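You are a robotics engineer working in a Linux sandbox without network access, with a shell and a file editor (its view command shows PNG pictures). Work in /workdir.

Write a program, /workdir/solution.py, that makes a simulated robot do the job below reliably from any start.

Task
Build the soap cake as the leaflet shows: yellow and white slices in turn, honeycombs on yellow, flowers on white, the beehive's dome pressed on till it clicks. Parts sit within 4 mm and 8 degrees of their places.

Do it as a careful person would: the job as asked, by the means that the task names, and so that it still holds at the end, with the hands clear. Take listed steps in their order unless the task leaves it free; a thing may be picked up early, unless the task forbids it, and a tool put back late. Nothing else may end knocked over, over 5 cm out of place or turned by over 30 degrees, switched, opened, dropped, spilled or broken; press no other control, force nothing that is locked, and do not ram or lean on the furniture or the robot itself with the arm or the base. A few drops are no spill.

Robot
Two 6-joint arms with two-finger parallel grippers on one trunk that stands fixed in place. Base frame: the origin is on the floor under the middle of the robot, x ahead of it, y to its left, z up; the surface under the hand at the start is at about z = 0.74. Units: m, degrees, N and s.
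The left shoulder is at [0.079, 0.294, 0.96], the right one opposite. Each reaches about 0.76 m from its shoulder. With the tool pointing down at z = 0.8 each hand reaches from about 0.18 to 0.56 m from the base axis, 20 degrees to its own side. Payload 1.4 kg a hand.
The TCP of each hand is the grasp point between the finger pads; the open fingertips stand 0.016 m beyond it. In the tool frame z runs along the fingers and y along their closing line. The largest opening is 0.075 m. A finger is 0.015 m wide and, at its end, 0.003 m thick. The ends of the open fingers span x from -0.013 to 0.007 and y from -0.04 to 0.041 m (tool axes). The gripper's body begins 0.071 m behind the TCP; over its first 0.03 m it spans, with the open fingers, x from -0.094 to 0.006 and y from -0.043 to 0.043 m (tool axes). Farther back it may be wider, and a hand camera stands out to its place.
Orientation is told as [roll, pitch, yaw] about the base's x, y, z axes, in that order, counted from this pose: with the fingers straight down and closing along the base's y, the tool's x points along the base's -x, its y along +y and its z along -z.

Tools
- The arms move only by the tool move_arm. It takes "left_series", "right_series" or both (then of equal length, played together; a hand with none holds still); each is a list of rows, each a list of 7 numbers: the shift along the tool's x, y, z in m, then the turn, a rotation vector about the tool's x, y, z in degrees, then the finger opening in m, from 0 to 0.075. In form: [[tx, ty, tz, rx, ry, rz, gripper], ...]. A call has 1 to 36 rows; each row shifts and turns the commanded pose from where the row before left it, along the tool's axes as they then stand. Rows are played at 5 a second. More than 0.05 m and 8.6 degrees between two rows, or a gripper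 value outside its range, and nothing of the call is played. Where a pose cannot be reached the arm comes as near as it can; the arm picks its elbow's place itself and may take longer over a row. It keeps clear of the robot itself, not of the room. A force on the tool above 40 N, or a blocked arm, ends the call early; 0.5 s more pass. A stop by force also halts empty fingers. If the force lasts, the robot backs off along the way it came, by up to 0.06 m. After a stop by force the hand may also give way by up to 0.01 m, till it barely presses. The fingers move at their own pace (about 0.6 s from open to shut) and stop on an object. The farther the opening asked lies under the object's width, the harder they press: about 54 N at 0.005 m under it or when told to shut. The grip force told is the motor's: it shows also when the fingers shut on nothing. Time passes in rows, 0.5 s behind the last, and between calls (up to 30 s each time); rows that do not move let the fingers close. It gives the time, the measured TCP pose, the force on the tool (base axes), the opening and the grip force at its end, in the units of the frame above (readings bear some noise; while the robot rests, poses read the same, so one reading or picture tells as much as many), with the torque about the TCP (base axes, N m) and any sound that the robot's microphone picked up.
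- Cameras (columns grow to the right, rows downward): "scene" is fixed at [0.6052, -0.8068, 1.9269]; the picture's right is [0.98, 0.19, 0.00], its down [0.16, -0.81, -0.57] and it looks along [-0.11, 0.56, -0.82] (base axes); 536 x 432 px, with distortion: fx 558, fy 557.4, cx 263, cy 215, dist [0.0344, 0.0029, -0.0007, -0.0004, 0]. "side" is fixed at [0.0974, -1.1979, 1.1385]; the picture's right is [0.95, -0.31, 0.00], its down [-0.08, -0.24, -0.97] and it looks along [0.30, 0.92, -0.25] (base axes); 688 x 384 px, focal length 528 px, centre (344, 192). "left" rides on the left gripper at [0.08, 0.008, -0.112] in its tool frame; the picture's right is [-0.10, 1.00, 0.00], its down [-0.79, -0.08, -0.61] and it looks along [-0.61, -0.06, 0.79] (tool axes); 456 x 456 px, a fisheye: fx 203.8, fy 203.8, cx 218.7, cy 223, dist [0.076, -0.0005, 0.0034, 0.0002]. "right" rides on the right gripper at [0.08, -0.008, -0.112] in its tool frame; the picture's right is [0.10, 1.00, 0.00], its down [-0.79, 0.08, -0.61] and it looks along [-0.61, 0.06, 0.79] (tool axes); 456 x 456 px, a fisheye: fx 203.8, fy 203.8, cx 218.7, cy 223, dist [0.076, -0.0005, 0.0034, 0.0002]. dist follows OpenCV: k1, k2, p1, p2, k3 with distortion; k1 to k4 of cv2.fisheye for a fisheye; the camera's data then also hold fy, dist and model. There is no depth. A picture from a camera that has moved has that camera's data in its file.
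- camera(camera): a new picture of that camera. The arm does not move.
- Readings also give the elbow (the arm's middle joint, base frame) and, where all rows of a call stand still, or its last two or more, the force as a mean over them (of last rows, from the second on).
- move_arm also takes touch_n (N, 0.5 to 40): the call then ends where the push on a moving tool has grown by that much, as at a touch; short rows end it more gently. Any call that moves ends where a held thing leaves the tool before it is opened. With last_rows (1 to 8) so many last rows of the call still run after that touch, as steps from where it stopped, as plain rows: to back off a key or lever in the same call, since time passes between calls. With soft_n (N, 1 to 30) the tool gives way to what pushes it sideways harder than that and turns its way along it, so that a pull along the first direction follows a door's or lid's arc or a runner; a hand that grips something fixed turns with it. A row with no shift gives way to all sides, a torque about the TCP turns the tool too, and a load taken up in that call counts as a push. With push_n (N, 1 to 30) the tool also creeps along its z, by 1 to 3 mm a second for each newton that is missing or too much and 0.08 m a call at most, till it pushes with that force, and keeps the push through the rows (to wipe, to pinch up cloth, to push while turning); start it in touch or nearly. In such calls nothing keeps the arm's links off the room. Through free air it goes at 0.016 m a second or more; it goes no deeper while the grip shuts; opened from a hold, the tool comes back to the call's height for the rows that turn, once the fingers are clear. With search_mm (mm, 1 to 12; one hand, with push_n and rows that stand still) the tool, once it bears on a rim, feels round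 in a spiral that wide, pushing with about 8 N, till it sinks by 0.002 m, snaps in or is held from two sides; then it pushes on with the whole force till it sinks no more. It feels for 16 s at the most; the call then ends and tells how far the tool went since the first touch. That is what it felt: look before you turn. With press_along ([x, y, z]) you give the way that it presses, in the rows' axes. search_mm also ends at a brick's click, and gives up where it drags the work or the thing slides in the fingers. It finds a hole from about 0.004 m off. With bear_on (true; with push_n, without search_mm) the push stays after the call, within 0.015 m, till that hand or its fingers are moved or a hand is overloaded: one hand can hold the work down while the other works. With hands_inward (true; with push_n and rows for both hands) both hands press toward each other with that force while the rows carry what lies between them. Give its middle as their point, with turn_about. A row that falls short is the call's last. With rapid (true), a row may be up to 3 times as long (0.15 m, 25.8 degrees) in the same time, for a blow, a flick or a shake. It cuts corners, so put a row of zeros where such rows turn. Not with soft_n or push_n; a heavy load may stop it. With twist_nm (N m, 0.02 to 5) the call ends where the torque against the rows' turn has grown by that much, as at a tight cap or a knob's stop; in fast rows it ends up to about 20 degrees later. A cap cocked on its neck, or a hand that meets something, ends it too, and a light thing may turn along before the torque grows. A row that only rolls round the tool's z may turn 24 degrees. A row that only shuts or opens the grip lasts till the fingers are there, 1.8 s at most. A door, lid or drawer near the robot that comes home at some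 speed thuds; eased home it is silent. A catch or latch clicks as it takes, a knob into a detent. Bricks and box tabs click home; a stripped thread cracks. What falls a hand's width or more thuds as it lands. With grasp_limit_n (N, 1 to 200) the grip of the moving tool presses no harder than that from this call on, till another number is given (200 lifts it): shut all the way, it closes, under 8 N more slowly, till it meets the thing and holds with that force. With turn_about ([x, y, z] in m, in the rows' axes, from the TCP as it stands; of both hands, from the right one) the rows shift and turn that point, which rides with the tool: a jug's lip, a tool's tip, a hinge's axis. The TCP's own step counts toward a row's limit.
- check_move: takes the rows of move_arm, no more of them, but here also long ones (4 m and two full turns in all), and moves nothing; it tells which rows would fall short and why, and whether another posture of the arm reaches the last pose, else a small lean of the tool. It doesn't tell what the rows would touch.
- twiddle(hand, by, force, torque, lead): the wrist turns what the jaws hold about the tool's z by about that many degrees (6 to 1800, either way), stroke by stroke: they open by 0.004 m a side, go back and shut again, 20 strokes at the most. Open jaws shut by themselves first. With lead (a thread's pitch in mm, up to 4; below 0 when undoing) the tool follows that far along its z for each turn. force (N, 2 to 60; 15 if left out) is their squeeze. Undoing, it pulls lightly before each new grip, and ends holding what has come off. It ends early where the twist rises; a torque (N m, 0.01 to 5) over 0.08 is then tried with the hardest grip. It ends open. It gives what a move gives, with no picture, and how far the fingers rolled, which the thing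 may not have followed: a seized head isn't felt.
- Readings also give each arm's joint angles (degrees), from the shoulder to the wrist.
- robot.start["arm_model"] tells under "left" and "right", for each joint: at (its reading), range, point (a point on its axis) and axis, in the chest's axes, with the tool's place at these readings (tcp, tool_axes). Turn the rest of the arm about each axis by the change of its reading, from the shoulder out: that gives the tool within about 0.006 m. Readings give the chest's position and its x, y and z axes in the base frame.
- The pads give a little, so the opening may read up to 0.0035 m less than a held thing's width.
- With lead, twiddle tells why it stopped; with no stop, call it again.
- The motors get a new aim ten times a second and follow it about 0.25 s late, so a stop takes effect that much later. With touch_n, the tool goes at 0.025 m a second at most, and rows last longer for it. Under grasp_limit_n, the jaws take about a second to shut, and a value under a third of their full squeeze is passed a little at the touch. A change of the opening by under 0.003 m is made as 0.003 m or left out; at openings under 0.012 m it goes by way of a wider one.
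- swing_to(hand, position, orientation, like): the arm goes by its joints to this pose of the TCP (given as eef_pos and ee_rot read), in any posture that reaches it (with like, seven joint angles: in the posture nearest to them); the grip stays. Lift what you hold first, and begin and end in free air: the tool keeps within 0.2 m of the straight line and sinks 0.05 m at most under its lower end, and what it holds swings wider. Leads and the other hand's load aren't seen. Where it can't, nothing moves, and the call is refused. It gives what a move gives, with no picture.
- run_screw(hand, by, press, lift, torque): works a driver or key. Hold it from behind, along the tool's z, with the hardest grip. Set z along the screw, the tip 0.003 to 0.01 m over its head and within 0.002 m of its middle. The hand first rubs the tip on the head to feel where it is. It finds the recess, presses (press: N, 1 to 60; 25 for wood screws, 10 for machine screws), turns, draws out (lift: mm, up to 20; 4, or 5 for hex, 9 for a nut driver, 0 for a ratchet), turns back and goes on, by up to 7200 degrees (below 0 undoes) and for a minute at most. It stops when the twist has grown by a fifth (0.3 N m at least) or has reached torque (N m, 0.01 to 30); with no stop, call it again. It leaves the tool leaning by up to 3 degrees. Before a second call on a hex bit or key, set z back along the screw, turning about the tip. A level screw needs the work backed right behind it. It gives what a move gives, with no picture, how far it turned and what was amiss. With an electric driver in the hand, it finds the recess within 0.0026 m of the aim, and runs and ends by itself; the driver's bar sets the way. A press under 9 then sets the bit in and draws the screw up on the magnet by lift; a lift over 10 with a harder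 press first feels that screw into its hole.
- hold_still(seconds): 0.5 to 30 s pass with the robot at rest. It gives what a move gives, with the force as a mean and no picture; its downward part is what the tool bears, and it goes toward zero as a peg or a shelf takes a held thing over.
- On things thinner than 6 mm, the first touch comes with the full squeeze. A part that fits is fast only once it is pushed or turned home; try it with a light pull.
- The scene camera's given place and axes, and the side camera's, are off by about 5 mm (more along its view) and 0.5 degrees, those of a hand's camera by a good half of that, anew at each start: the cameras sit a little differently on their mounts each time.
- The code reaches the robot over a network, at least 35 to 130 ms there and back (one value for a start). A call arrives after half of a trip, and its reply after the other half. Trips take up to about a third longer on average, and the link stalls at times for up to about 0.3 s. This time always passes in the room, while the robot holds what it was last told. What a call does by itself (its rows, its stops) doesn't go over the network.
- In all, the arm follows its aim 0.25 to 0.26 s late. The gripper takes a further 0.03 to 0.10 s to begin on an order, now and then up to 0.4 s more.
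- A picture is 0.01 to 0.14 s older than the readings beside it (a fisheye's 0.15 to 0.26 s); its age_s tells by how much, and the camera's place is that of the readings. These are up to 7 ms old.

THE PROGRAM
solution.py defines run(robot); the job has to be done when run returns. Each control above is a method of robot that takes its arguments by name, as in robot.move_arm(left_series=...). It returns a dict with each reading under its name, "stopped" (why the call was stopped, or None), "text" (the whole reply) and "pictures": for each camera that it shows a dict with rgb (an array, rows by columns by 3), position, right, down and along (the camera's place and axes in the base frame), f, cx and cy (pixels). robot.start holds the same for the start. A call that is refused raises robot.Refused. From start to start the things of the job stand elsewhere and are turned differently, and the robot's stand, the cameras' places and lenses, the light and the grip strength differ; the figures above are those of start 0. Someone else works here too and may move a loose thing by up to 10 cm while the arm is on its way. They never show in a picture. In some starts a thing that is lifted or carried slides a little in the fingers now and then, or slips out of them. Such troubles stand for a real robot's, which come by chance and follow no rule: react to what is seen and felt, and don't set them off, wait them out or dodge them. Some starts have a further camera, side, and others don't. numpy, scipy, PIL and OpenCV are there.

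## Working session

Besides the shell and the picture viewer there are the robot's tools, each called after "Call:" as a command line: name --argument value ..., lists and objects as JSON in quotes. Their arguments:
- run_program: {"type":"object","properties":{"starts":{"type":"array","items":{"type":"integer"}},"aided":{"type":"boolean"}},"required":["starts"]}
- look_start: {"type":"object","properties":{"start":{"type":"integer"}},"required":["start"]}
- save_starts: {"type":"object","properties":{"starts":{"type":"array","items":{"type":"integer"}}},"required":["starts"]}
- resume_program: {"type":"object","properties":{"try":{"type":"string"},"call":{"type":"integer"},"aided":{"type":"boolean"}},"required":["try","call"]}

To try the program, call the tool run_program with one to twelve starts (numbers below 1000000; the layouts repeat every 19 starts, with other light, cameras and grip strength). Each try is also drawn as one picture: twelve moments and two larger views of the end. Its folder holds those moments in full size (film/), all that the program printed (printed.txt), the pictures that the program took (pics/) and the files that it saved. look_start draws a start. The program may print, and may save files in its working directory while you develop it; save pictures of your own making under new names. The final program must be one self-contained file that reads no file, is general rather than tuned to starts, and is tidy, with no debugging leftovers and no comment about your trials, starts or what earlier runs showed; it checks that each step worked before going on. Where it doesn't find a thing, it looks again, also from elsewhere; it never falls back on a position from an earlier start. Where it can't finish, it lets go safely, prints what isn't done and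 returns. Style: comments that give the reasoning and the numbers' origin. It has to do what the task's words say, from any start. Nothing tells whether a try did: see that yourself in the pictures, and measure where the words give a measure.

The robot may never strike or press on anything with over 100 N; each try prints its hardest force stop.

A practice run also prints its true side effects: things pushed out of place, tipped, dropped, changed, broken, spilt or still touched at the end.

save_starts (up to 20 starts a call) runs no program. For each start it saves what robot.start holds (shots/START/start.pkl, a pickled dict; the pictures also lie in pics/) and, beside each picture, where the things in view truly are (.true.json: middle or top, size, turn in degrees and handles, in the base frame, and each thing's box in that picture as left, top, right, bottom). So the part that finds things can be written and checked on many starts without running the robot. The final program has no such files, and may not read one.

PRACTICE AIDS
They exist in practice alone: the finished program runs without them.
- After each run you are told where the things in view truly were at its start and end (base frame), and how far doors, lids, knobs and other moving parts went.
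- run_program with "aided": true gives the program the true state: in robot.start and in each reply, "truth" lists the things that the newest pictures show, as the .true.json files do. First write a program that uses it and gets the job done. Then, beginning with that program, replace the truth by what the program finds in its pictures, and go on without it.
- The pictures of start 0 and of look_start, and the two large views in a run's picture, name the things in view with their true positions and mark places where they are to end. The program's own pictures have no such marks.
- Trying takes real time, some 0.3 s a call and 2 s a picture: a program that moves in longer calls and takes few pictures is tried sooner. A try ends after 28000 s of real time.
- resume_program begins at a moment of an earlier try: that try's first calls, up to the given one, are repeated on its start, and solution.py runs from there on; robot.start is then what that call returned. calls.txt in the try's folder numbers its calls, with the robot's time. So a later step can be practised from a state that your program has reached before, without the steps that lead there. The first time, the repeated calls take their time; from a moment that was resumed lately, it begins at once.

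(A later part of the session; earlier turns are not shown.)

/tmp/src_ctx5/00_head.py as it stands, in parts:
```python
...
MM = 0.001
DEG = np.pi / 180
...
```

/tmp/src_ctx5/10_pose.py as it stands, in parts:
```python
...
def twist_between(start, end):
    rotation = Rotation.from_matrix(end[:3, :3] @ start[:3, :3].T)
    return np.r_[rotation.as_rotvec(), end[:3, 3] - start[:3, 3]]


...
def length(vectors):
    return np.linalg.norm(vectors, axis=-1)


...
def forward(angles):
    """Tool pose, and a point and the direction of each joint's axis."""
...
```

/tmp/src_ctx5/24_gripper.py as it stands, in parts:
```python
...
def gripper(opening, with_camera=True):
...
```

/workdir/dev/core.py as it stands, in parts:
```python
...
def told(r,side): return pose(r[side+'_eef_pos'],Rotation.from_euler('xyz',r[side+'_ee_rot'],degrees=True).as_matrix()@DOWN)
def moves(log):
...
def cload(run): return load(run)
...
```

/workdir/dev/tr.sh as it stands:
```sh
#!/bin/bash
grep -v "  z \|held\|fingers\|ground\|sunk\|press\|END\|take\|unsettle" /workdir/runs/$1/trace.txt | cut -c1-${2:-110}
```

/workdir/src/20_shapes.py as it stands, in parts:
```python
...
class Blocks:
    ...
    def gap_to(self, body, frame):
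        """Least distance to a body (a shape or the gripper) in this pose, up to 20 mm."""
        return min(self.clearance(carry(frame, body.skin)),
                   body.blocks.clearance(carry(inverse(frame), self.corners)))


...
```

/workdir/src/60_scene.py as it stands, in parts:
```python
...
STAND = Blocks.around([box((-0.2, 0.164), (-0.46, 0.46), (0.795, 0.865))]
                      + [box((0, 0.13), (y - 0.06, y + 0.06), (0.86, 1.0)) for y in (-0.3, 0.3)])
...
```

View /workdir/v/a.png

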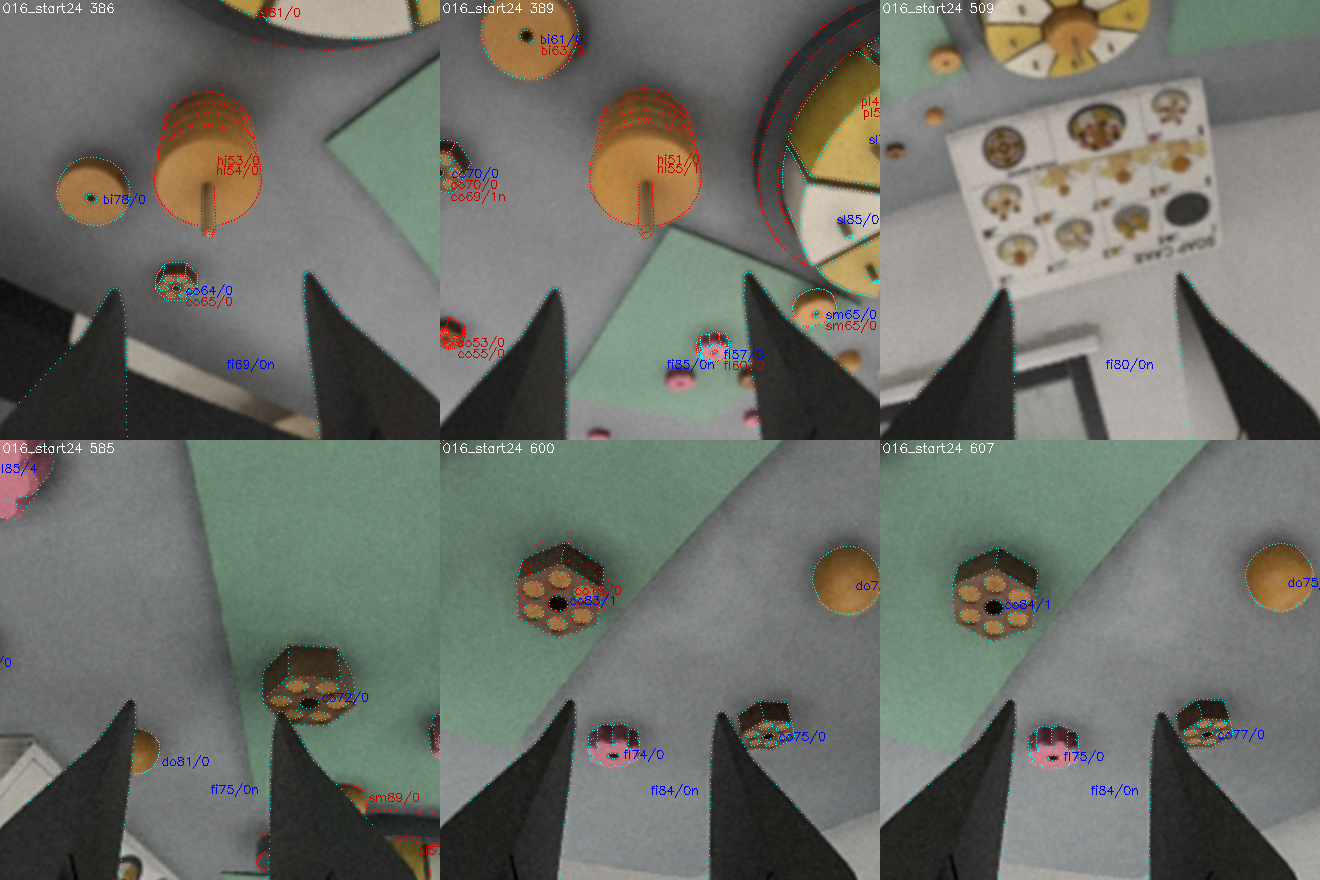

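```bash
cd /workdir/dev && cat > m1.py <<'E'
from core import *
def desync(run,lo=0,hi=9999,every=False):
    log=cload(run);last={}
    for n,s,c,q,kw,r in moves(log):
        A,B=forward(c*DEG)[0],forward(q*DEG)[0];tw=twist_between(A,B);bad=length(tw[3:])>.018 or length(tw[:3])>5*DEG
        if lo<=n<=hi and (every or bad!=last.get(s,False)): print(n,s[0],'BAD' if bad else 'ok','cmd',c.round().astype(int),'read',q.round().astype(int),'off',(tw[3:]/MM).round().astype(int),'%.0f'%(length(tw[:3])/DEG),'tcp',(np.array(r[s+'_eef_pos'])/MM).round().astype(int),'el',(np.array(r[s+'_elbow'])/MM).round().astype(int))
        last[s]=bad
if __name__=='__main__':
    for run in sys.argv[1:]: print(run);desync(run)
E
python m1.py 016_start{24,29,32,34,37} 015_start{0,4,6,7,9,14}; python - <<'E'
from m1 import *
desync('016_start24',444,452,True);print(cload('016_start24')[448][2]['text'][:900])
E
```

```text
016_start24
446 l BAD cmd [-56  21  52 -94 -49 -64] read [-55   6  46 -73 -48 -62] off [ 2  1 77] 2 tcp [316 107 862] el [  86  263 1223]
505 r BAD cmd [ 57  52 -43 -22  -2   0] read [ 42  50 -41 -27  -1   0] off [114 -73   7] 17 tcp [434  39 908] el [ 226 -152 1130]
529 l ok cmd [-36  30  31 -64  13  65] read [-36  30  31 -64  13  66] off [ 3 -1  1] 1 tcp [317 115 756] el [ 184  210 1188]
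016_start29
518 r BAD cmd [ 30  51 -29 -33  -8 -29] read [ 30  50 -30 -35  -9 -29] off [11  7 15] 4 tcp [489 -50 859] el [ 252 -190 1131]
519 r ok cmd [ 30  50 -30 -34  -9 -29] read [ 30  50 -30 -34  -9 -29] off [-1  0  0] 0 tcp [489 -48 863] el [ 252 -189 1131]
766 r BAD cmd [ 26  61 -66   6   0  98] read [ 26  57 -54  -2   0  98] off [ -1   1 -20] 0 tcp [486 -46 913] el [ 277 -195 1104]
767 r ok cmd [ 30  58 -55 -10 -15 -61] read [ 30  56 -48 -16 -14 -59] off [ -1  -1 -17] 1 tcp [491 -47 887] el [ 267 -181 1107]
769 r BAD cmd [ 30  54 -44 -18 -15 -59] read [ 30  53 -39 -23 -14 -59] off [ -1   0 -20] 0 tcp [489 -45 872] el [ 260 -184 1118]
772 r ok cmd [ 30  54 -34 -30 -14 -59] read [ 30  55 -30 -34 -14 -59] off [  0   2 -14] 1 tcp [490 -43 823] el [ 263 -181 1113]
775 r BAD cmd [ 30  53 -34 -29 -14 -59] read [ 30  54 -31 -32 -14 -59] off [  0   1 -21] 0 tcp [489 -43 829] el [ 263 -182 1114]
777 r ok cmd [ 54  23  23 -64  -1  -6] read [ 54  25  24 -67  -1  -6] off [ -2   2 -17] 1 tcp [279  -4 810] el [ 138 -193 1199]
786 r BAD cmd [ 52  20  18 -55  -2  -6] read [ 53  22  20 -59  -2  -6] off [  0   4 -19] 0 tcp [284  -4 844] el [ 131 -207 1205]
788 r ok cmd [ 31  48 -39 -23   0   1] read [ 31  48 -35 -28   0   1] off [  0   5 -15] 1 tcp [478 -48 898] el [ 245 -189 1137]
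790 r BAD cmd [ 31  45 -33 -31   0   1] read [ 31  46 -30 -34   0   1] off [ -2   2 -19] 1 tcp [484 -40 891] el [ 240 -190 1143]
804 r ok cmd [ 30  47 -42 -19   1   1] read [ 31  46 -36 -25   0   1] off [ -1   4 -15] 1 tcp [474 -53 918] el [ 240 -193 1143]
806 r BAD cmd [-21   9   5 -13   1   1] read [-20   8   9 -17   1   2] off [ -1   3 -20] 1 tcp [ 307 -394  964] el [ 114 -320 1221]
826 r ok cmd [ -1  58 -58 -24   1   1] read [ -1  54 -48 -31   1   1] off [ -4   2 -16] 1 tcp [ 602 -309  909] el [ 294 -303 1114]
828 r BAD cmd [ -1  43 -33 -13   1   1] read [ -1  42 -27 -19   1   1] off [ -1   2 -20] 1 tcp [ 482 -305  912] el [ 255 -302 1158]
834 r ok cmd [-28  47 -41 -15   1   1] read [-28  45 -33 -21   1   1] off [ -2   2 -18] 1 tcp [ 461 -512  915] el [ 242 -395 1148]
836 r BAD cmd [-20  56 -52 -33   1   1] read [-20  53 -43 -39   1   1] off [ -6   2 -18] 1 tcp [ 586 -493  901] el [ 278 -379 1118]
850 r ok cmd [ 20  23  -2 -24   1   1] read [ 20  23   1 -28   0   1] off [  0   4 -17] 1 tcp [ 384 -180  915] el [ 176 -257 1203]
856 r BAD cmd [-21   9   5 -13   1   1] read [-20   8  10 -17   1   2] off [ -1   3 -20] 1 tcp [ 307 -394  964] el [ 114 -320 1221]
878 r ok cmd [ 30  47 -42 -19   0   1] read [ 31  46 -37 -24   0   1] off [  0   5 -15] 1 tcp [475 -53 919] el [ 242 -192 1142]
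880 r BAD cmd [ 60  36 -10 -21   5 -44] read [ 60  38  -8 -24   4 -43] off [  0   5 -19] 1 tcp [282   1 866] el [ 151 -142 1168]
883 r ok cmd [ 49  41 -18 -16  -4  19] read [ 49  42 -16 -19  -3  19] off [  3   4 -17] 1 tcp [286   0 870] el [ 189 -150 1155]
885 r BAD cmd [ 49  41 -21 -13  -3  19] read [ 49  42 -19 -17  -3  19] off [  2   4 -19] 0 tcp [288   3 881] el [ 188 -150 1155]
888 r ok cmd [ 53  39 -24 -20   0   1] read [ 53  40 -21 -24   0   2] off [  0   6 -16] 1 tcp [311  34 900] el [ 174 -150 1163]
892 r BAD cmd [ 60  42 -30 -22   0   1] read [ 60  43 -27 -25   0   1] off [ -2   3 -19] 1 tcp [283  89 898] el [ 161 -126 1152]
918 r ok cmd [ -1  57 -58 -24   1   1] read [ -1  54 -48 -31   1   2] off [ -3   1 -17] 1 tcp [ 604 -309  910] el [ 294 -304 1114]
920 r BAD cmd [ -1  43 -33 -13   1   1] read [ -1  42 -28 -19   1   2] off [  1   2 -21] 1 tcp [ 483 -304  911] el [ 257 -302 1156]
942 r ok cmd [ 20  22  -2 -24   1   1] read [ 20  23   2 -29   0   1] off [  0   4 -17] 1 tcp [ 384 -180  915] el [ 174 -258 1204]
948 r BAD cmd [-21   9   5 -13   1   1] read [-21   8  10 -18   1   1] off [  0   2 -21] 1 tcp [ 307 -395  963] el [ 114 -321 1221]
970 r ok cmd [ 30  47 -42 -19   0   1] read [ 30  47 -38 -24   0   1] off [  1   3 -15] 1 tcp [476 -54 918] el [ 243 -192 1141]
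974 r BAD cmd [ 42  28   1 -27  -8  75] read [ 42  29   4 -31  -8  75] off [  2   2 -19] 1 tcp [290  -4 878] el [ 170 -201 1191]
975 r ok cmd [ 56  24   6 -30  -9 -91] read [ 56  25   8 -34  -8 -90] off [  2   3 -17] 1 tcp [285  -4 869] el [ 135 -190 1198]
980 r BAD cmd [ 56  25   7 -31  -8 -90] read [ 56  27   8 -35  -8 -90] off [  2   3 -19] 0 tcp [284  -2 860] el [ 137 -185 1196]
981 r ok cmd [ 53  32 -12 -24   0   1] read [ 53  33 -10 -28   0   1] off [  1   5 -16] 1 tcp [292  13 900] el [ 158 -169 1182]
991 r BAD cmd [ 43  17  10 -31   0   1] read [ 43  18  12 -35   0   1] off [  1   4 -18] 1 tcp [293 -80 896] el [ 134 -230 1211]
993 r ok cmd [ 53  37 -20 -21   0   1] read [ 53  37 -17 -25   0   1] off [  2   4 -15] 1 tcp [302  28 901] el [ 167 -157 1171]
1001 r BAD cmd [ 66  26  -3 -27   0   0] read [ 66  27  -1 -31   0   1] off [  0   3 -18] 1 tcp [208  30 898] el [ 118 -172 1195]
1005 r ok cmd [ 52  31 -12 -24   0   1] read [ 52  32  -9 -28   0   1] off [  1   4 -16] 1 tcp [295   8 900] el [ 157 -174 1184]
1013 r BAD cmd [ 65  21   3 -29   0   0] read [ 65  23   6 -33   0   1] off [  0   3 -18] 1 tcp [201  10 898] el [ 111 -190 1204]
1037 r ok cmd [ -1  57 -57 -24   1   1] read [ -1  54 -48 -31   1   1] off [ -2   0 -16] 1 tcp [ 604 -311  909] el [ 295 -304 1114]
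1039 r BAD cmd [ -1  42 -33 -13   1   1] read [ -1  42 -27 -18   0   1] off [ -1   1 -20] 1 tcp [ 481 -306  912] el [ 256 -303 1157]
1061 r ok cmd [ 20  22  -2 -24   1   1] read [ 20  23   1 -28   0   1] off [  0   3 -16] 1 tcp [ 383 -182  917] el [ 174 -259 1204]
1067 r BAD cmd [-21   9   5 -13   1   1] read [-21   8  10 -17   1   2] off [ -1   1 -20] 1 tcp [ 306 -395  964] el [ 114 -320 1221]
1089 r ok cmd [ 30  47 -42 -19   0   1] read [ 30  46 -37 -25   0   1] off [  0   3 -14] 1 tcp [475 -55 920] el [ 241 -194 1143]
1099 r BAD cmd [ 53  24  20 -60  -1  -5] read [ 54  27  21 -64  -1  -5] off [  1   3 -18] 0 tcp [281  -2 812] el [ 143 -188 1196]
1101 r ok cmd [ 30  63 -61  -2 -16 -88] read [ 30  60 -53  -8 -15 -87] off [  0  -1 -14] 1 tcp [491 -48 870] el [ 276 -175 1089]
1120 r BAD cmd [ 47  54 -26 -26  -8  79] read [ 47  56 -26 -29  -8  80] off [  3   3 -19] 0 tcp [331  90 807] el [ 221 -125 1109]
1141 r ok cmd [ -1  57 -57 -24   1   1] read [ -1  54 -48 -30   0   1] off [ -4   1 -16] 1 tcp [ 601 -310  909] el [ 294 -305 1115]
1143 r BAD cmd [ -1  42 -33 -13   1   1] read [ -1  42 -28 -18   0   1] off [  0   1 -20] 1 tcp [ 482 -306  911] el [ 257 -303 1156]
1165 r ok cmd [ 20  22  -2 -24   1   1] read [ 20  23   1 -28   0   1] off [  1   3 -17] 1 tcp [ 384 -182  916] el [ 175 -259 1204]
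1171 r BAD cmd [-21   9   5 -13   1   1] read [-21   8  10 -18   1   2] off [ -1   2 -20] 1 tcp [ 306 -395  964] el [ 113 -320 1222]
1193 r ok cmd [ 30  47 -42 -19   0   1] read [ 30  46 -37 -25   0   1] off [  2   3 -14] 1 tcp [477 -55 919] el [ 242 -194 1143]
1195 r BAD cmd [-21   9   5 -13   1   1] read [-21   8  10 -17   1   2] off [ -1   2 -20] 1 tcp [ 307 -394  964] el [ 114 -320 1221]
1215 r ok cmd [ -1  57 -57 -24   1   1] read [ -1  54 -48 -31   1   1] off [ -4   0 -16] 1 tcp [ 602 -311  909] el [ 294 -304 1114]
1217 r BAD cmd [ -1  42 -33 -13   1   1] read [ -1  41 -27 -19   0   1] off [ -1   1 -19] 1 tcp [ 480 -306  913] el [ 255 -303 1158]
1239 r ok cmd [ 20  22  -2 -24   1   1] read [ 20  22   2 -28   0   1] off [ -1   3 -16] 1 tcp [ 382 -181  916] el [ 174 -259 1204]
1243 r BAD cmd [  9  50 -33 -56   1   1] read [  9  50 -29 -60   0   2] off [ -4   2 -21] 1 tcp [ 640 -207  883] el [ 279 -265 1130]
1267 r ok cmd [ 30  48 -43 -19   0   1] read [ 30  47 -38 -24   0   2] off [  2   3 -14] 1 tcp [477 -54 919] el [ 244 -192 1140]
1269 r BAD cmd [-21   9   5 -13   1   1] read [-21   8  10 -18   1   2] off [ -2   3 -20] 1 tcp [ 306 -393  964] el [ 112 -319 1222]
1292 r ok cmd [ 58  39 -14 -15   0  -1] read [ 58  40 -13 -19   0   1] off [  1   6 -15] 2 tcp [248   2 874] el [ 160 -140 1163]
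1294 r BAD cmd [-21   9   5 -13   1   1] read [-21   8  10 -17   1   2] off [ -2   3 -19] 1 tcp [ 306 -393  964] el [ 112 -320 1222]
016_start32
498 r BAD cmd [ 31  51 -29 -33  -7 -32] read [ 31  50 -30 -35  -7 -32] off [12  6 16] 4 tcp [488 -46 861] el [ 249 -186 1131]
499 r ok cmd [ 31  51 -32 -33  -7 -32] read [ 31  50 -32 -33  -7 -32] off [-2 -1  1] 0 tcp [489 -44 865] el [ 251 -185 1129]
016_start34
016_start37
434 l BAD cmd [ -46   25   50 -124   13    8] read [ -46   24   50 -129   13    8] off [ 10 -13  19] 5 tcp [331 -29 814] el [ 148  208 1201]
455 l ok cmd [ -47   28   53 -131   12    8] read [ -47   28   53 -131   13    8] off [ 1 -2  2] 1 tcp [309 -11 777] el [ 157  196 1194]
520 l BAD cmd [-64  66 -44 -13  12 -32] read [-50  57 -54  -6  -9 -58] off [164  45 103] 48 tcp [362 -71 908] el [ 215  117 1106]
535 l ok cmd [-64  66 -57   1  12 -33] read [-64  62 -50  -5  12 -33] off [ 1 -5 -1] 3 tcp [ 200 -122  863] el [ 170   71 1083]
536 l BAD cmd [-56  45   1 -47  27 -84] read [-64  57 -48  -5  12 -33] off [  0 -11  83] 60 tcp [ 199 -121  894] el [ 165   82 1102]
602 l ok cmd [-55  53  -2 -46  55  99] read [-55  53  -2 -46  55  99] off [0 0 0] 0 tcp [ 208 -112  765] el [ 190  111 1121]
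805 r BAD cmd [ 14  79 -62 -55  -3  -3] read [ 13  81 -69 -50  -5  -4] off [ 5 -7 16] 1 tcp [ 690 -144  800] el [ 333 -237 1005]
806 r ok cmd [ 14  77 -56 -59  -3  -3] read [ 13  77 -59 -55  -5  -4] off [ 0 -6 14] 1 tcp [ 680 -147  784] el [ 330 -238 1021]
807 r BAD cmd [ 14  77 -56 -59  -3  -3] read [ 13  78 -62 -54  -5  -4] off [ 4 -6 17] 1 tcp [ 685 -147  787] el [ 331 -238 1015]
808 r ok cmd [ 13  77 -66 -49  -5  -4] read [ 12  80 -76 -42  -5  -4] off [ 2 -9 14] 1 tcp [ 685 -156  831] el [ 333 -243 1013]
810 r BAD cmd [ 39  67 -64 -38  17  36] read [ 11  79 -76 -41  -6  -4] off [ 131 -240  -50] 18 tcp [ 685 -167  839] el [ 334 -248 1014]
015_start0
468 r BAD cmd [ 40  61 -48 -33  -2  -6] read [ 40  60 -49 -35  -2  -6] off [10  8 14] 4 tcp [488  55 864] el [ 251 -142 1092]
470 r ok cmd [ 40  59 -48 -36  -2  -6] read [ 40  60 -49 -34  -2  -6] off [-1 -1 -1] 1 tcp [489  56 867] el [ 252 -141 1091]
015_start4
503 r BAD cmd [ 30  55 -36 -33  -1  -5] read [ 30  54 -37 -34  -1  -5] off [11  5 14] 3 tcp [508 -45 864] el [ 262 -184 1116]
505 r ok cmd [ 30  54 -38 -34  -1  -5] read [ 30  54 -38 -33  -1  -5] off [-1 -1  2] 0 tcp [510 -45 866] el [ 262 -185 1116]
015_start6
015_start7
587 r BAD cmd [ 30  49 -28 -31 -16 -55] read [ 30  48 -28 -33 -17 -55] off [ 9  8 14] 4 tcp [485 -37 868] el [ 247 -192 1137]
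593 r ok cmd [ 30  49 -30 -32 -18 -55] read [ 30  48 -29 -33 -18 -55] off [0 0 1] 0 tcp [487 -37 870] el [ 249 -192 1135]
616 r BAD cmd [ 30  49 -28 -32 -17 -55] read [ 30  48 -28 -34 -18 -55] off [ 8  9 14] 4 tcp [486 -39 866] el [ 248 -193 1137]
623 r ok cmd [ 30  49 -31 -32 -17 -55] read [ 30  49 -30 -32 -18 -55] off [-1  1  2] 1 tcp [488 -38 872] el [ 250 -192 1134]
809 r BAD cmd [ 30  50 -28 -33 -12 -40] read [ 30  49 -28 -35 -13 -40] off [11  9 16] 4 tcp [485 -38 863] el [ 248 -190 1135]
810 r ok cmd [ 31  50 -32 -33 -13 -39] read [ 30  50 -32 -33 -13 -40] off [-1 -2  1] 0 tcp [488 -37 869] el [ 251 -188 1131]
015_start9
015_start14
444 l ok cmd [-35  24  47 -94  51  56] read [-35  25  46 -94  51  56] off [ 4 -1 -1] 0 tcp [268  26 788] el [ 167  225 1200]
446 l BAD cmd [-56  21  52 -94 -49 -64] read [-55   6  46 -73 -48 -62] off [ 2  1 77] 2 tcp [316 107 862] el [  86  263 1223]
448 l BAD cmd [-56  23  53 -97 -48 -62] read [-55   6  46 -73 -48 -62] off [ 6  0 89] 1 tcp [316 106 861] el [  87  262 1223]
449 l BAD cmd [ -56   27   53 -100  -49  -63] read [-55   6  46 -73 -48 -62] off [  9   1 103] 1 tcp [316 106 861] el [  87  262 1223]
451 l BAD cmd [ -58   30   55 -106  -52  -64] read [-55   6  46 -73 -48 -62] off [ 13   1 112] 4 tcp [316 106 861] el [  87  262 1223]
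452 l BAD cmd [ -59   32   55 -107  -52  -65] read [-55   6  46 -73 -48 -62] off [ 15   1 118] 4 tcp [316 106 861] el [  87  262 1223]
time_s: 919.0
left_eef_pos: [0.3158, 0.1062, 0.8614]
left_ee_rot: [-0.3, -51.2, 17.1]
left_ft_force: [-0.5, 1.2, -0.2]
left_wrist_torque: [0.03, 0.09, -0.02]
left_width: 0.0462
left_finger_force: 51.2
left_joint angles: [54.7, 5.7, 0.0, 135.7, 17.0, 137.6, 62.0]
left_elbow: [0.087, 0.2622, 1.223]
left hand out of reach, approached as far as the arm can: row 2 (row 2: the arm would meet the robot's body; short by 0.006 m and 1.0 degrees)
right_eef_pos: [0.324, -0.3903, 0.9789]
right_ee_rot: [0.3, -2.5, -19.2]
right_ft_force: [0.3, -0.1, -2.0]
right_wrist_torque: [-0.05, -0.02, -0.08]
right_width: 0.062
right_finger_force: 0.0
right_joint angles: [-19.1, 8.8, 0.0, 95.0, 73.7, 89.7, 0.2]
right_elbow: [0.1168, -0.3199, 1.221]
left joints allow a turn about the tool's z of: [0.0, -50.0]
chest position: [-0.0002, -0.0, 0.96]
chest axes: [[1.0, 0.0, 0.0], [0.0, 1.0, 0.0], [0.0, 0.0, 1.0]]
```

```bash
cd /workdir/dev; cat > m2.py <<'E'
from core import *
import re,collections
for run in sys.argv[1:]:
    log=cload(run);k=0;prev=-9
    for n,s,c,q,kw,r in moves(log):
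        L=[l for l in r['text'].split('\n') if 'out of reach' in l]
        if L:
            k+=1
            if n-prev>8: print(run,n,s[0],'of',len(kw.get(s+'_series',[])),re.sub(r'.*as far as the arm can: ','',L[0])[:150],'| read',q.round().astype(int),'tcp',(np.array(r[s+'_eef_pos'])/MM).round().astype(int))
            prev=n
    if k: print(run,k)
E
python m2.py 016_start{24,29,32,34,37} 015_start{0,4,6,7,9,14,18} 014_start{0,12,7} 013_start{2,3,12} | cut -c1-260; python - <<'E'
from core import *
print([k for k in cload('016_start24')[448][2] if k not in cload('016_start24')[444][2]], list(cload('016_start24')[444][2]))
E
grep -l check_move ../runs/*/calls.txt | head -3
```

```text
016_start24 446 l of 35 row 30 (row 30: the arm would meet the robot's body; short by 0.024 m and 0.0 degrees) | read [-55   6  46 -73 -48 -62] tcp [316 107 862]
016_start24 462 l of 19 row 8 (row 8: joint 4 at its end (1 is at the shoulder); short by 0.003 m and 4.0 degrees) | read [-40  17 -33  -3 -28 -39] tcp [ 368  111 1108]
016_start24 505 r of 21 row 14 (row 14: the arm would meet the other arm; short by 0.022 m and 3.0 degrees) | read [ 42  50 -41 -27  -1   0] tcp [434  39 908]
016_start24 24
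016_start29 766 r of 6 row 3 (row 3: joint 4 at its end (1 is at the shoulder); short by 0.012 m and 0.0 degrees) | read [ 26  57 -54  -2   0  98] tcp [486 -46 913]
016_start29 1
016_start37 520 l of 25 row 10 (row 10: joint 4 at its end (1 is at the shoulder); short by 0.018 m and 5.0 degrees) | read [-50  57 -54  -6  -9 -58] tcp [362 -71 908]
016_start37 545 l of 13 row 5 (row 5: joint 4 at its end (1 is at the shoulder); short by 0.007 m and 3.0 degrees) | read [-68  59 -51  -5   5 -17] tcp [ 197 -120  885]
016_start37 556 l of 27 row 7 (row 7: joint 4 at its end (1 is at the shoulder); short by 0.02 m and 0.0 degrees) | read [-67  54 -46  -4   8 -25] tcp [ 188 -112  904]
016_start37 585 l of 21 row 4 (row 4: the arm would meet the robot's body; short by 0.015 m and 5.0 degrees) | read [-67  52 -25 -20   5 -11] tcp [194 -80 836]
016_start37 596 l of 35 row 2 (row 2: joint 4 at its end (1 is at the shoulder); short by 0.012 m and 2.0 degrees) | read [ 41 -21  18  -3 -20   0] tcp [ 132  439 1045]
016_start37 800 r of 6 row 2 (row 2: the arm is stretched; short by 0.007 m and 0.0 degrees) | read [ 12  79 -75 -42  -5  -5] tcp [ 684 -159  838]
016_start37 810 r of 13 row 2 (row 2: the arm is stretched; short by 0.014 m and 1.0 degrees) | read [ 11  79 -76 -41  -6  -4] tcp [ 685 -167  839]
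016_start37 836 r of 14 row 3 (row 3: the arm is stretched; short by 0.021 m and 1.0 degrees) | read [  9  79 -69 -48  -7  -8] tcp [ 692 -189  811]
016_start37 20
014_start0 377 l of 4 row 1 (row 1: joint 4 at its end (1 is at the shoulder); short by 0.004 m and 0.0 degrees) | read [-38  70 -69  -6  -5 112] tcp [532   6 872]
014_start0 1
014_start12 419 l of 4 row 1 (row 1: the arm can't take that pose from this posture; short by 0.0 m and 3.0 degrees) | read [-22  46 -20 -33   9 -97] tcp [488  50 864]
014_start12 546 r of 6 row 3 (row 3: joint 4 at its end (1 is at the shoulder); short by 0.012 m and 0.0 degrees) | read [ 34  33 -56  -4   0   1] tcp [ 420  -51 1099]
014_start12 2
013_start12 329 l of 6 row 3 (row 3: joint 4 at its end (1 is at the shoulder); short by 0.007 m and 0.0 degrees) | read [-24  57 -57  -2   1 -85] tcp [490  56 924]
013_start12 1
['left hand out of reach, approached as far as the arm can'] ['stopped', 'text', 'time_s', 'left_eef_pos', 'left_ee_rot', 'left_ft_force', 'left_mean force', 'left_wrist_torque', 'left_width', 'left_finger_force', 'left_joint angles', 'left_elbow', 'right_eef_pos', 'right_ee_rot', 'right_ft_force', 'right_mean force', 'right_wrist_torque', 'right_width', 'right_finger_force', 'right_joint angles', 'right_elbow', "left joints allow a turn about the tool's z of", 'chest position', 'chest axes', 'pictures']
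```

```bash
cd /workdir/dev && python - <<'E'
from m1 import *
desync('016_start37',791,801,True)
for run,n,s in(('016_start24',446,'left'),('016_start37',585,'left')):
    r=cload(run)[n][2];print(STAND.gap_to(gripper(round(r[s+'_width']/MM)),told(r,s))/MM,r[s+'_width'])
# least gap to the stand in told poses that were reached without complaint
R=[]
for run in ['016_start%d'%k for k in (29,32,34,37)]+['015_start%d'%k for k in (0,4,6,7,9,14)]:
    for n,s,c,q,kw,r in moves(cload(run)):
        if r[s+'_eef_pos'][0]<.3 and 'out of reach' not in r['text']: R.append((round(STAND.gap_to(gripper(round(r[s+'_width']/MM)),told(r,s))/MM,1),run[4:],n))
print(sorted(R)[:14])
E
dev=1; cd ..; awk '($1>=786&&$1<=812)' runs/016_start37/trace.txt | cut -c1-120
```

```text
791 r ok cmd [ 35  56 -37 -35 -16 -54] read [ 34  58 -40 -33 -16 -55] off [ 6 -2  1] 0 tcp [495  10 840] el [ 261 -162 1100]
792 r ok cmd [ 35  57 -35 -37 -16 -54] read [ 34  58 -38 -35 -16 -55] off [ 6 -3  1] 0 tcp [494  10 830] el [ 261 -162 1100]
794 r ok cmd [ 35  57 -35 -37 -16 -54] read [ 34  58 -38 -36 -16 -55] off [ 5 -2 -1] 0 tcp [493  11 828] el [ 261 -162 1100]
795 r ok cmd [ 34  58 -45 -28 -16 -55] read [ 34  61 -51 -25 -16 -55] off [9 0 2] 0 tcp [504  10 866] el [ 267 -161 1091]
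797 r ok cmd [ 12  73 -58 -53  -4  -5] read [ 12  78 -67 -48  -5  -5] off [ 2 -1 -8] 1 tcp [ 684 -156  814] el [ 332 -242 1018]
799 r ok cmd [ 12  73 -65 -45  -5  -5] read [ 12  79 -76 -41  -5  -5] off [ 6 -1  0] 1 tcp [ 684 -158  843] el [ 332 -243 1015]
800 r ok cmd [ 13  72 -59 -53  -5  -4] read [ 12  79 -75 -42  -5  -5] off [ 2 -7 14] 1 tcp [ 684 -159  838] el [ 333 -243 1014]
-6.904655714091767 0.0462
-2.767159665934771 0.0567
[(np.float64(-1.9), 'start7', 844), (np.float64(-1.0), 'start7', 655), (np.float64(-1.0), 'start7', 842), (np.float64(-1.0), 'start7', 843), (np.float64(-0.9), 'start7', 845), (np.float64(-0.7), 'start7', 652), (np.float64(-0.7), 'start7', 654), (np.float64(-0.7), 'start7', 657), (np.float64(-0.3), 'start7', 651), (np.float64(0.4), 'start7', 840), (np.float64(0.8), 'start9', 596), (np.float64(1.0), 'start14', 648), (np.float64(1.0), 'start7', 408), (np.float64(1.1), 'start14', 645)]
786     z 91.9 miss [-1.4 -0.4 -3.4] lead [-5.7 2.9 1.9] F [-3 -2 0]
787     z 106.9 miss [-1.6 -1.1 -0.1] lead [-5.7 2.9 1.9] F [-4 -2 -1]
788     z 97.9 miss [0.0 -0.1 -2.3] lead [-5.7 2.8 0.5] F [2 1 0]
789    unsettle dome [481 57 843] seated
789    unsettle white slice [438 11 755] seated
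789    held True moved [0.1 -0.0 -0.1 -0.0 -0.0 0.0]
790     z 92.2 miss [-0.3 0.1 -0.9] lead [-5.8 2.9 0.1] F [2 2 1]
791     z 84.2 miss [-0.2 0.1 -1.0] lead [-5.9 2.9 -0.2] F [1 1 1]
792     z 75.2 miss [0.3 -0.2 -1.1] lead [-5.8 2.8 -0.5] F [2 2 4]
792    sunk True [0.3 -0.2 -1.1]
793    unsettle small ring [480 56 828] seated
793    held True moved [0.0 -0.0 0.1 0.0 -0.0 0.0]
793    take [-0.3 -0.0 0.9] yaw 0.0 lean 0.2
794    fingers 37.6 -> 37.5, 0 N
796    unsettle big ring [481 56 812] seated
796  PLACED [-0.5 0.1 0.2] yaw -0.6 lean 0.1 trust 4
796 FETCH honeycomb [664 -161 739] lean 1 right w 30 floor 3 head 7 tilt 31 slack 12
798    unsettle flower [750 -303 740] 
798   distrust honeycomb [664 -161 739] 1 -> 3
798   distrust honeycomb [664 -161 739] 2 -> 1
798 SETBACK the honeycomb is not seen where it was 
799 FETCH honeycomb [664 -161 739] lean 1 right w 30 floor 3 head 7 tilt 31 slack 12
801    ground z -1.0 lean 0.8 -> z -0.4 swell 0.7%
802     z 44.9 miss [-1.6 7.2 -11.7] lead [-1.1 4.2 -4.2] F [3 1 -1]
803     z 33.9 miss [0.4 6.4 -7.1] lead [-0.9 8.4 -8.4] F [6 0 -0]
804    unsettle honeycomb [664 -160 740] 
805     z 22.2 miss [-4.4 -2.8 -12.2] lead [-4.0 6.4 -12.6] F [-3 -1 0]
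806     z 18.2 miss [4.3 -0.3 -0.5] lead [-1.0 6.2 -12.9] F [4 1 3]
807    fingers 0.0 -> 28.4, 51 N
809    held True moved [0.5 -0.2 -0.1 -3.6 -0.3 1.2]
809  DELIVER seat 12 [545 52 795] head -36 tilt 31 slack 13
811    held True moved [-0.0 -0.0 -0.1 -0.2 0.1 0.3]
812     z 105.0 miss [-117.3 226.9 47.3] lead [-5.4 5.4 5.4] F [3 1 -2]
```

```bash
cd /workdir; dev/tr.sh 016_start29 110 | awk '$1>395' | grep -v "text" | head -60
```

```text
413  PLACED [0.2 0.1 0.0] yaw -0.0 lean 0.1 trust 4
413 FETCH big ring [521 -189 745] lean 1 right w 48 floor 3 head 78 tilt 15 slack 37
424  DELIVER seat 9 [489 -39 814] head -32 tilt 15 slack 32
443  PLACED [0.3 -0.3 -0.0] yaw 0.0 lean 0.1 trust 4
443 FETCH small ring [736 -380 740] lean 1 right w 38 floor 3 head 8 tilt 53 slack 23
453  DELIVER spot [240 0 740] head 63 tilt 52 slack 37
464  PLACED [-2.0 -0.0 0.0] yaw -0.0 lean 0.6 trust 4
464 FETCH small ring [238 -0 740] lean 1 right w 38 floor 3 head 16 tilt 16 slack 54
474  DELIVER seat 10 [488 -39 828] head 29 tilt 17 slack 33
487  PLACED [0.1 -0.3 0.2] yaw -0.0 lean 0.1 trust 4
487 FETCH dome [380 -475 740] lean 2 right w 27 floor 4 head 78 tilt 15 slack 41
497  DELIVER seat 11 [489 -40 842] head 29 tilt 17 slack 29
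523  PLACED [-0.1 -0.8 0.3] yaw -0.0 lean 0.2 trust 4
523 FETCH honeycomb [266 -152 739] lean 0 right w 30 floor 3 head 40 tilt -0 slack 45
533  DELIVER seat 16 [427 -39 795] head 85 tilt -1 slack 28
545  PLACED [-0.3 -0.1 0.0] yaw 0.1 lean 0.1 trust 4
545 FETCH honeycomb [407 -283 746] lean 0 right w 30 floor 3 head 42 tilt 8 slack 59
555  DELIVER seat 18 [489 -101 795] head 66 tilt 8 slack 28
571  PLACED [-0.5 0.3 0.2] yaw -0.5 lean 0.1 trust 4
571 FETCH honeycomb [652 -158 740] lean 0 right w 30 floor 3 head 17 tilt 32 slack 17
581  DELIVER seat 14 [487 23 795] head 55 tilt 32 slack 36
593  PLACED [-0.0 0.0 0.0] yaw -0.6 lean 0.0 trust 4
593 FETCH honeycomb [670 -327 740] lean 0 right w 30 floor 3 head 29 tilt 32 slack 4
603  DELIVER seat 12 [550 -37 795] head -27 tilt 33 slack 42
615  PLACED [0.1 -0.0 0.0] yaw 0.2 lean 0.0 trust 4
615 FETCH flower [496 -262 747] lean 1 right w 30 floor 3 head -83 tilt 15 slack 35
625  DELIVER seat 17 [445 -82 795] head -5 tilt 16 slack 50
637  PLACED [-0.8 -0.3 0.3] yaw -0.6 lean 0.1 trust 4
637 FETCH flower [458 -193 747] lean 1 right w 30 floor 3 head 51 tilt 16 slack 57
639   distrust honeycomb [550 -39 795] 5 -> -1
647  DELIVER seat 15 [445 4 795] head -60 tilt 16 slack 30
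659  PLACED [-1.0 -0.0 0.4] yaw 0.2 lean 0.2 trust 4
668 FOUND 4 4444 4444 4 4 4 4 4441 4444
668 FETCH small ring [485 -38 826] lean 1 right w 38 floor 3 head -16 tilt 17 slack 35
674   distrust small ring [485 -39 826] 2 -> 2
674 SETBACK the small ring is not seen where it was 
675 FETCH small ring [485 -39 826] lean 1 right w 38 floor 3 head 29 tilt 16 slack 33
677   distrust small ring [485 -39 826] 2 -> 0
677 SETBACK the small ring is not seen where it was 
678 FETCH small ring [485 -39 826] lean 1 right w 38 floor 3 head -61 tilt 17 slack 23
680   distrust small ring [485 -39 826] 2 -> -2
680 SETBACK the small ring is not seen where it was 
763 FOUND 4 4444 4444 4 4 - 4 4444 4444
763 FETCH hive base [490 -36 759] lean 1 right w 54 floor 44 head -103 tilt -1 slack 19
765   distrust hive base [490 -36 759] 2 -> 2
765 SETBACK the hive base is not seen where it was 
766 FETCH hive base [490 -36 759] lean 1 right w 54 floor 44 head 62 tilt 17 slack 27
776  DELIVER spot [280 0 740] head 7 tilt 18 slack 59
778    regain from 0.52 False
778   distrust dome [487 -39 848] 2 -> 2
778   distrust big ring [488 -39 813] 1 -> 3
781    regain from 0.49 False
781   distrust big ring [488 -39 813] 2 -> 1
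781   distrust dome [487 -39 848] 2 -> 0
784    regain from 0.47 False
784   distrust big ring [488 -39 813] 2 -> -1
784   distrust dome [487 -39 848] 5 -> -5
787   distrust hive base [278 6 745] 1 -> 3
787  PLACED [-2.5 5.8 5.2] yaw 0.0 lean 2.1 trust 3
862   distrust hive base [277 1 739] 1 -> 3
```

```bash
cd /workdir; ls; wc -l src/*; cat mk.sh
```

```text
dev
mk.sh
pics
runs
shots
solution.py
src
start0
tab.py
v
   20 src/00_head.py
  161 src/10_pose.py
  138 src/20_shapes.py
   62 src/22_parts.py
   40 src/23_kinds.py
   53 src/24_gripper.py
   41 src/25_holds.py
  234 src/30_view.py
   60 src/35_topmap.py
  189 src/40_belief.py
  170 src/50_hand.py
  280 src/60_scene.py
  151 src/70_plan.py
  353 src/80_job.py
 1952 total
#!/bin/bash
# mk.sh [dev files...] : builds solution.py
cd /workdir; cat src/*.py > solution.py
if [ $# -gt 0 ]; then sed -i 's/^def run(robot):/def job(robot):/' solution.py; for f in "$@"; do cat dev/$f >> solution.py; done; cat dev/rec.py >> solution.py; fi
python -c "import ast;ast.parse(open('solution.py').read())" && wc -l solution.py
```

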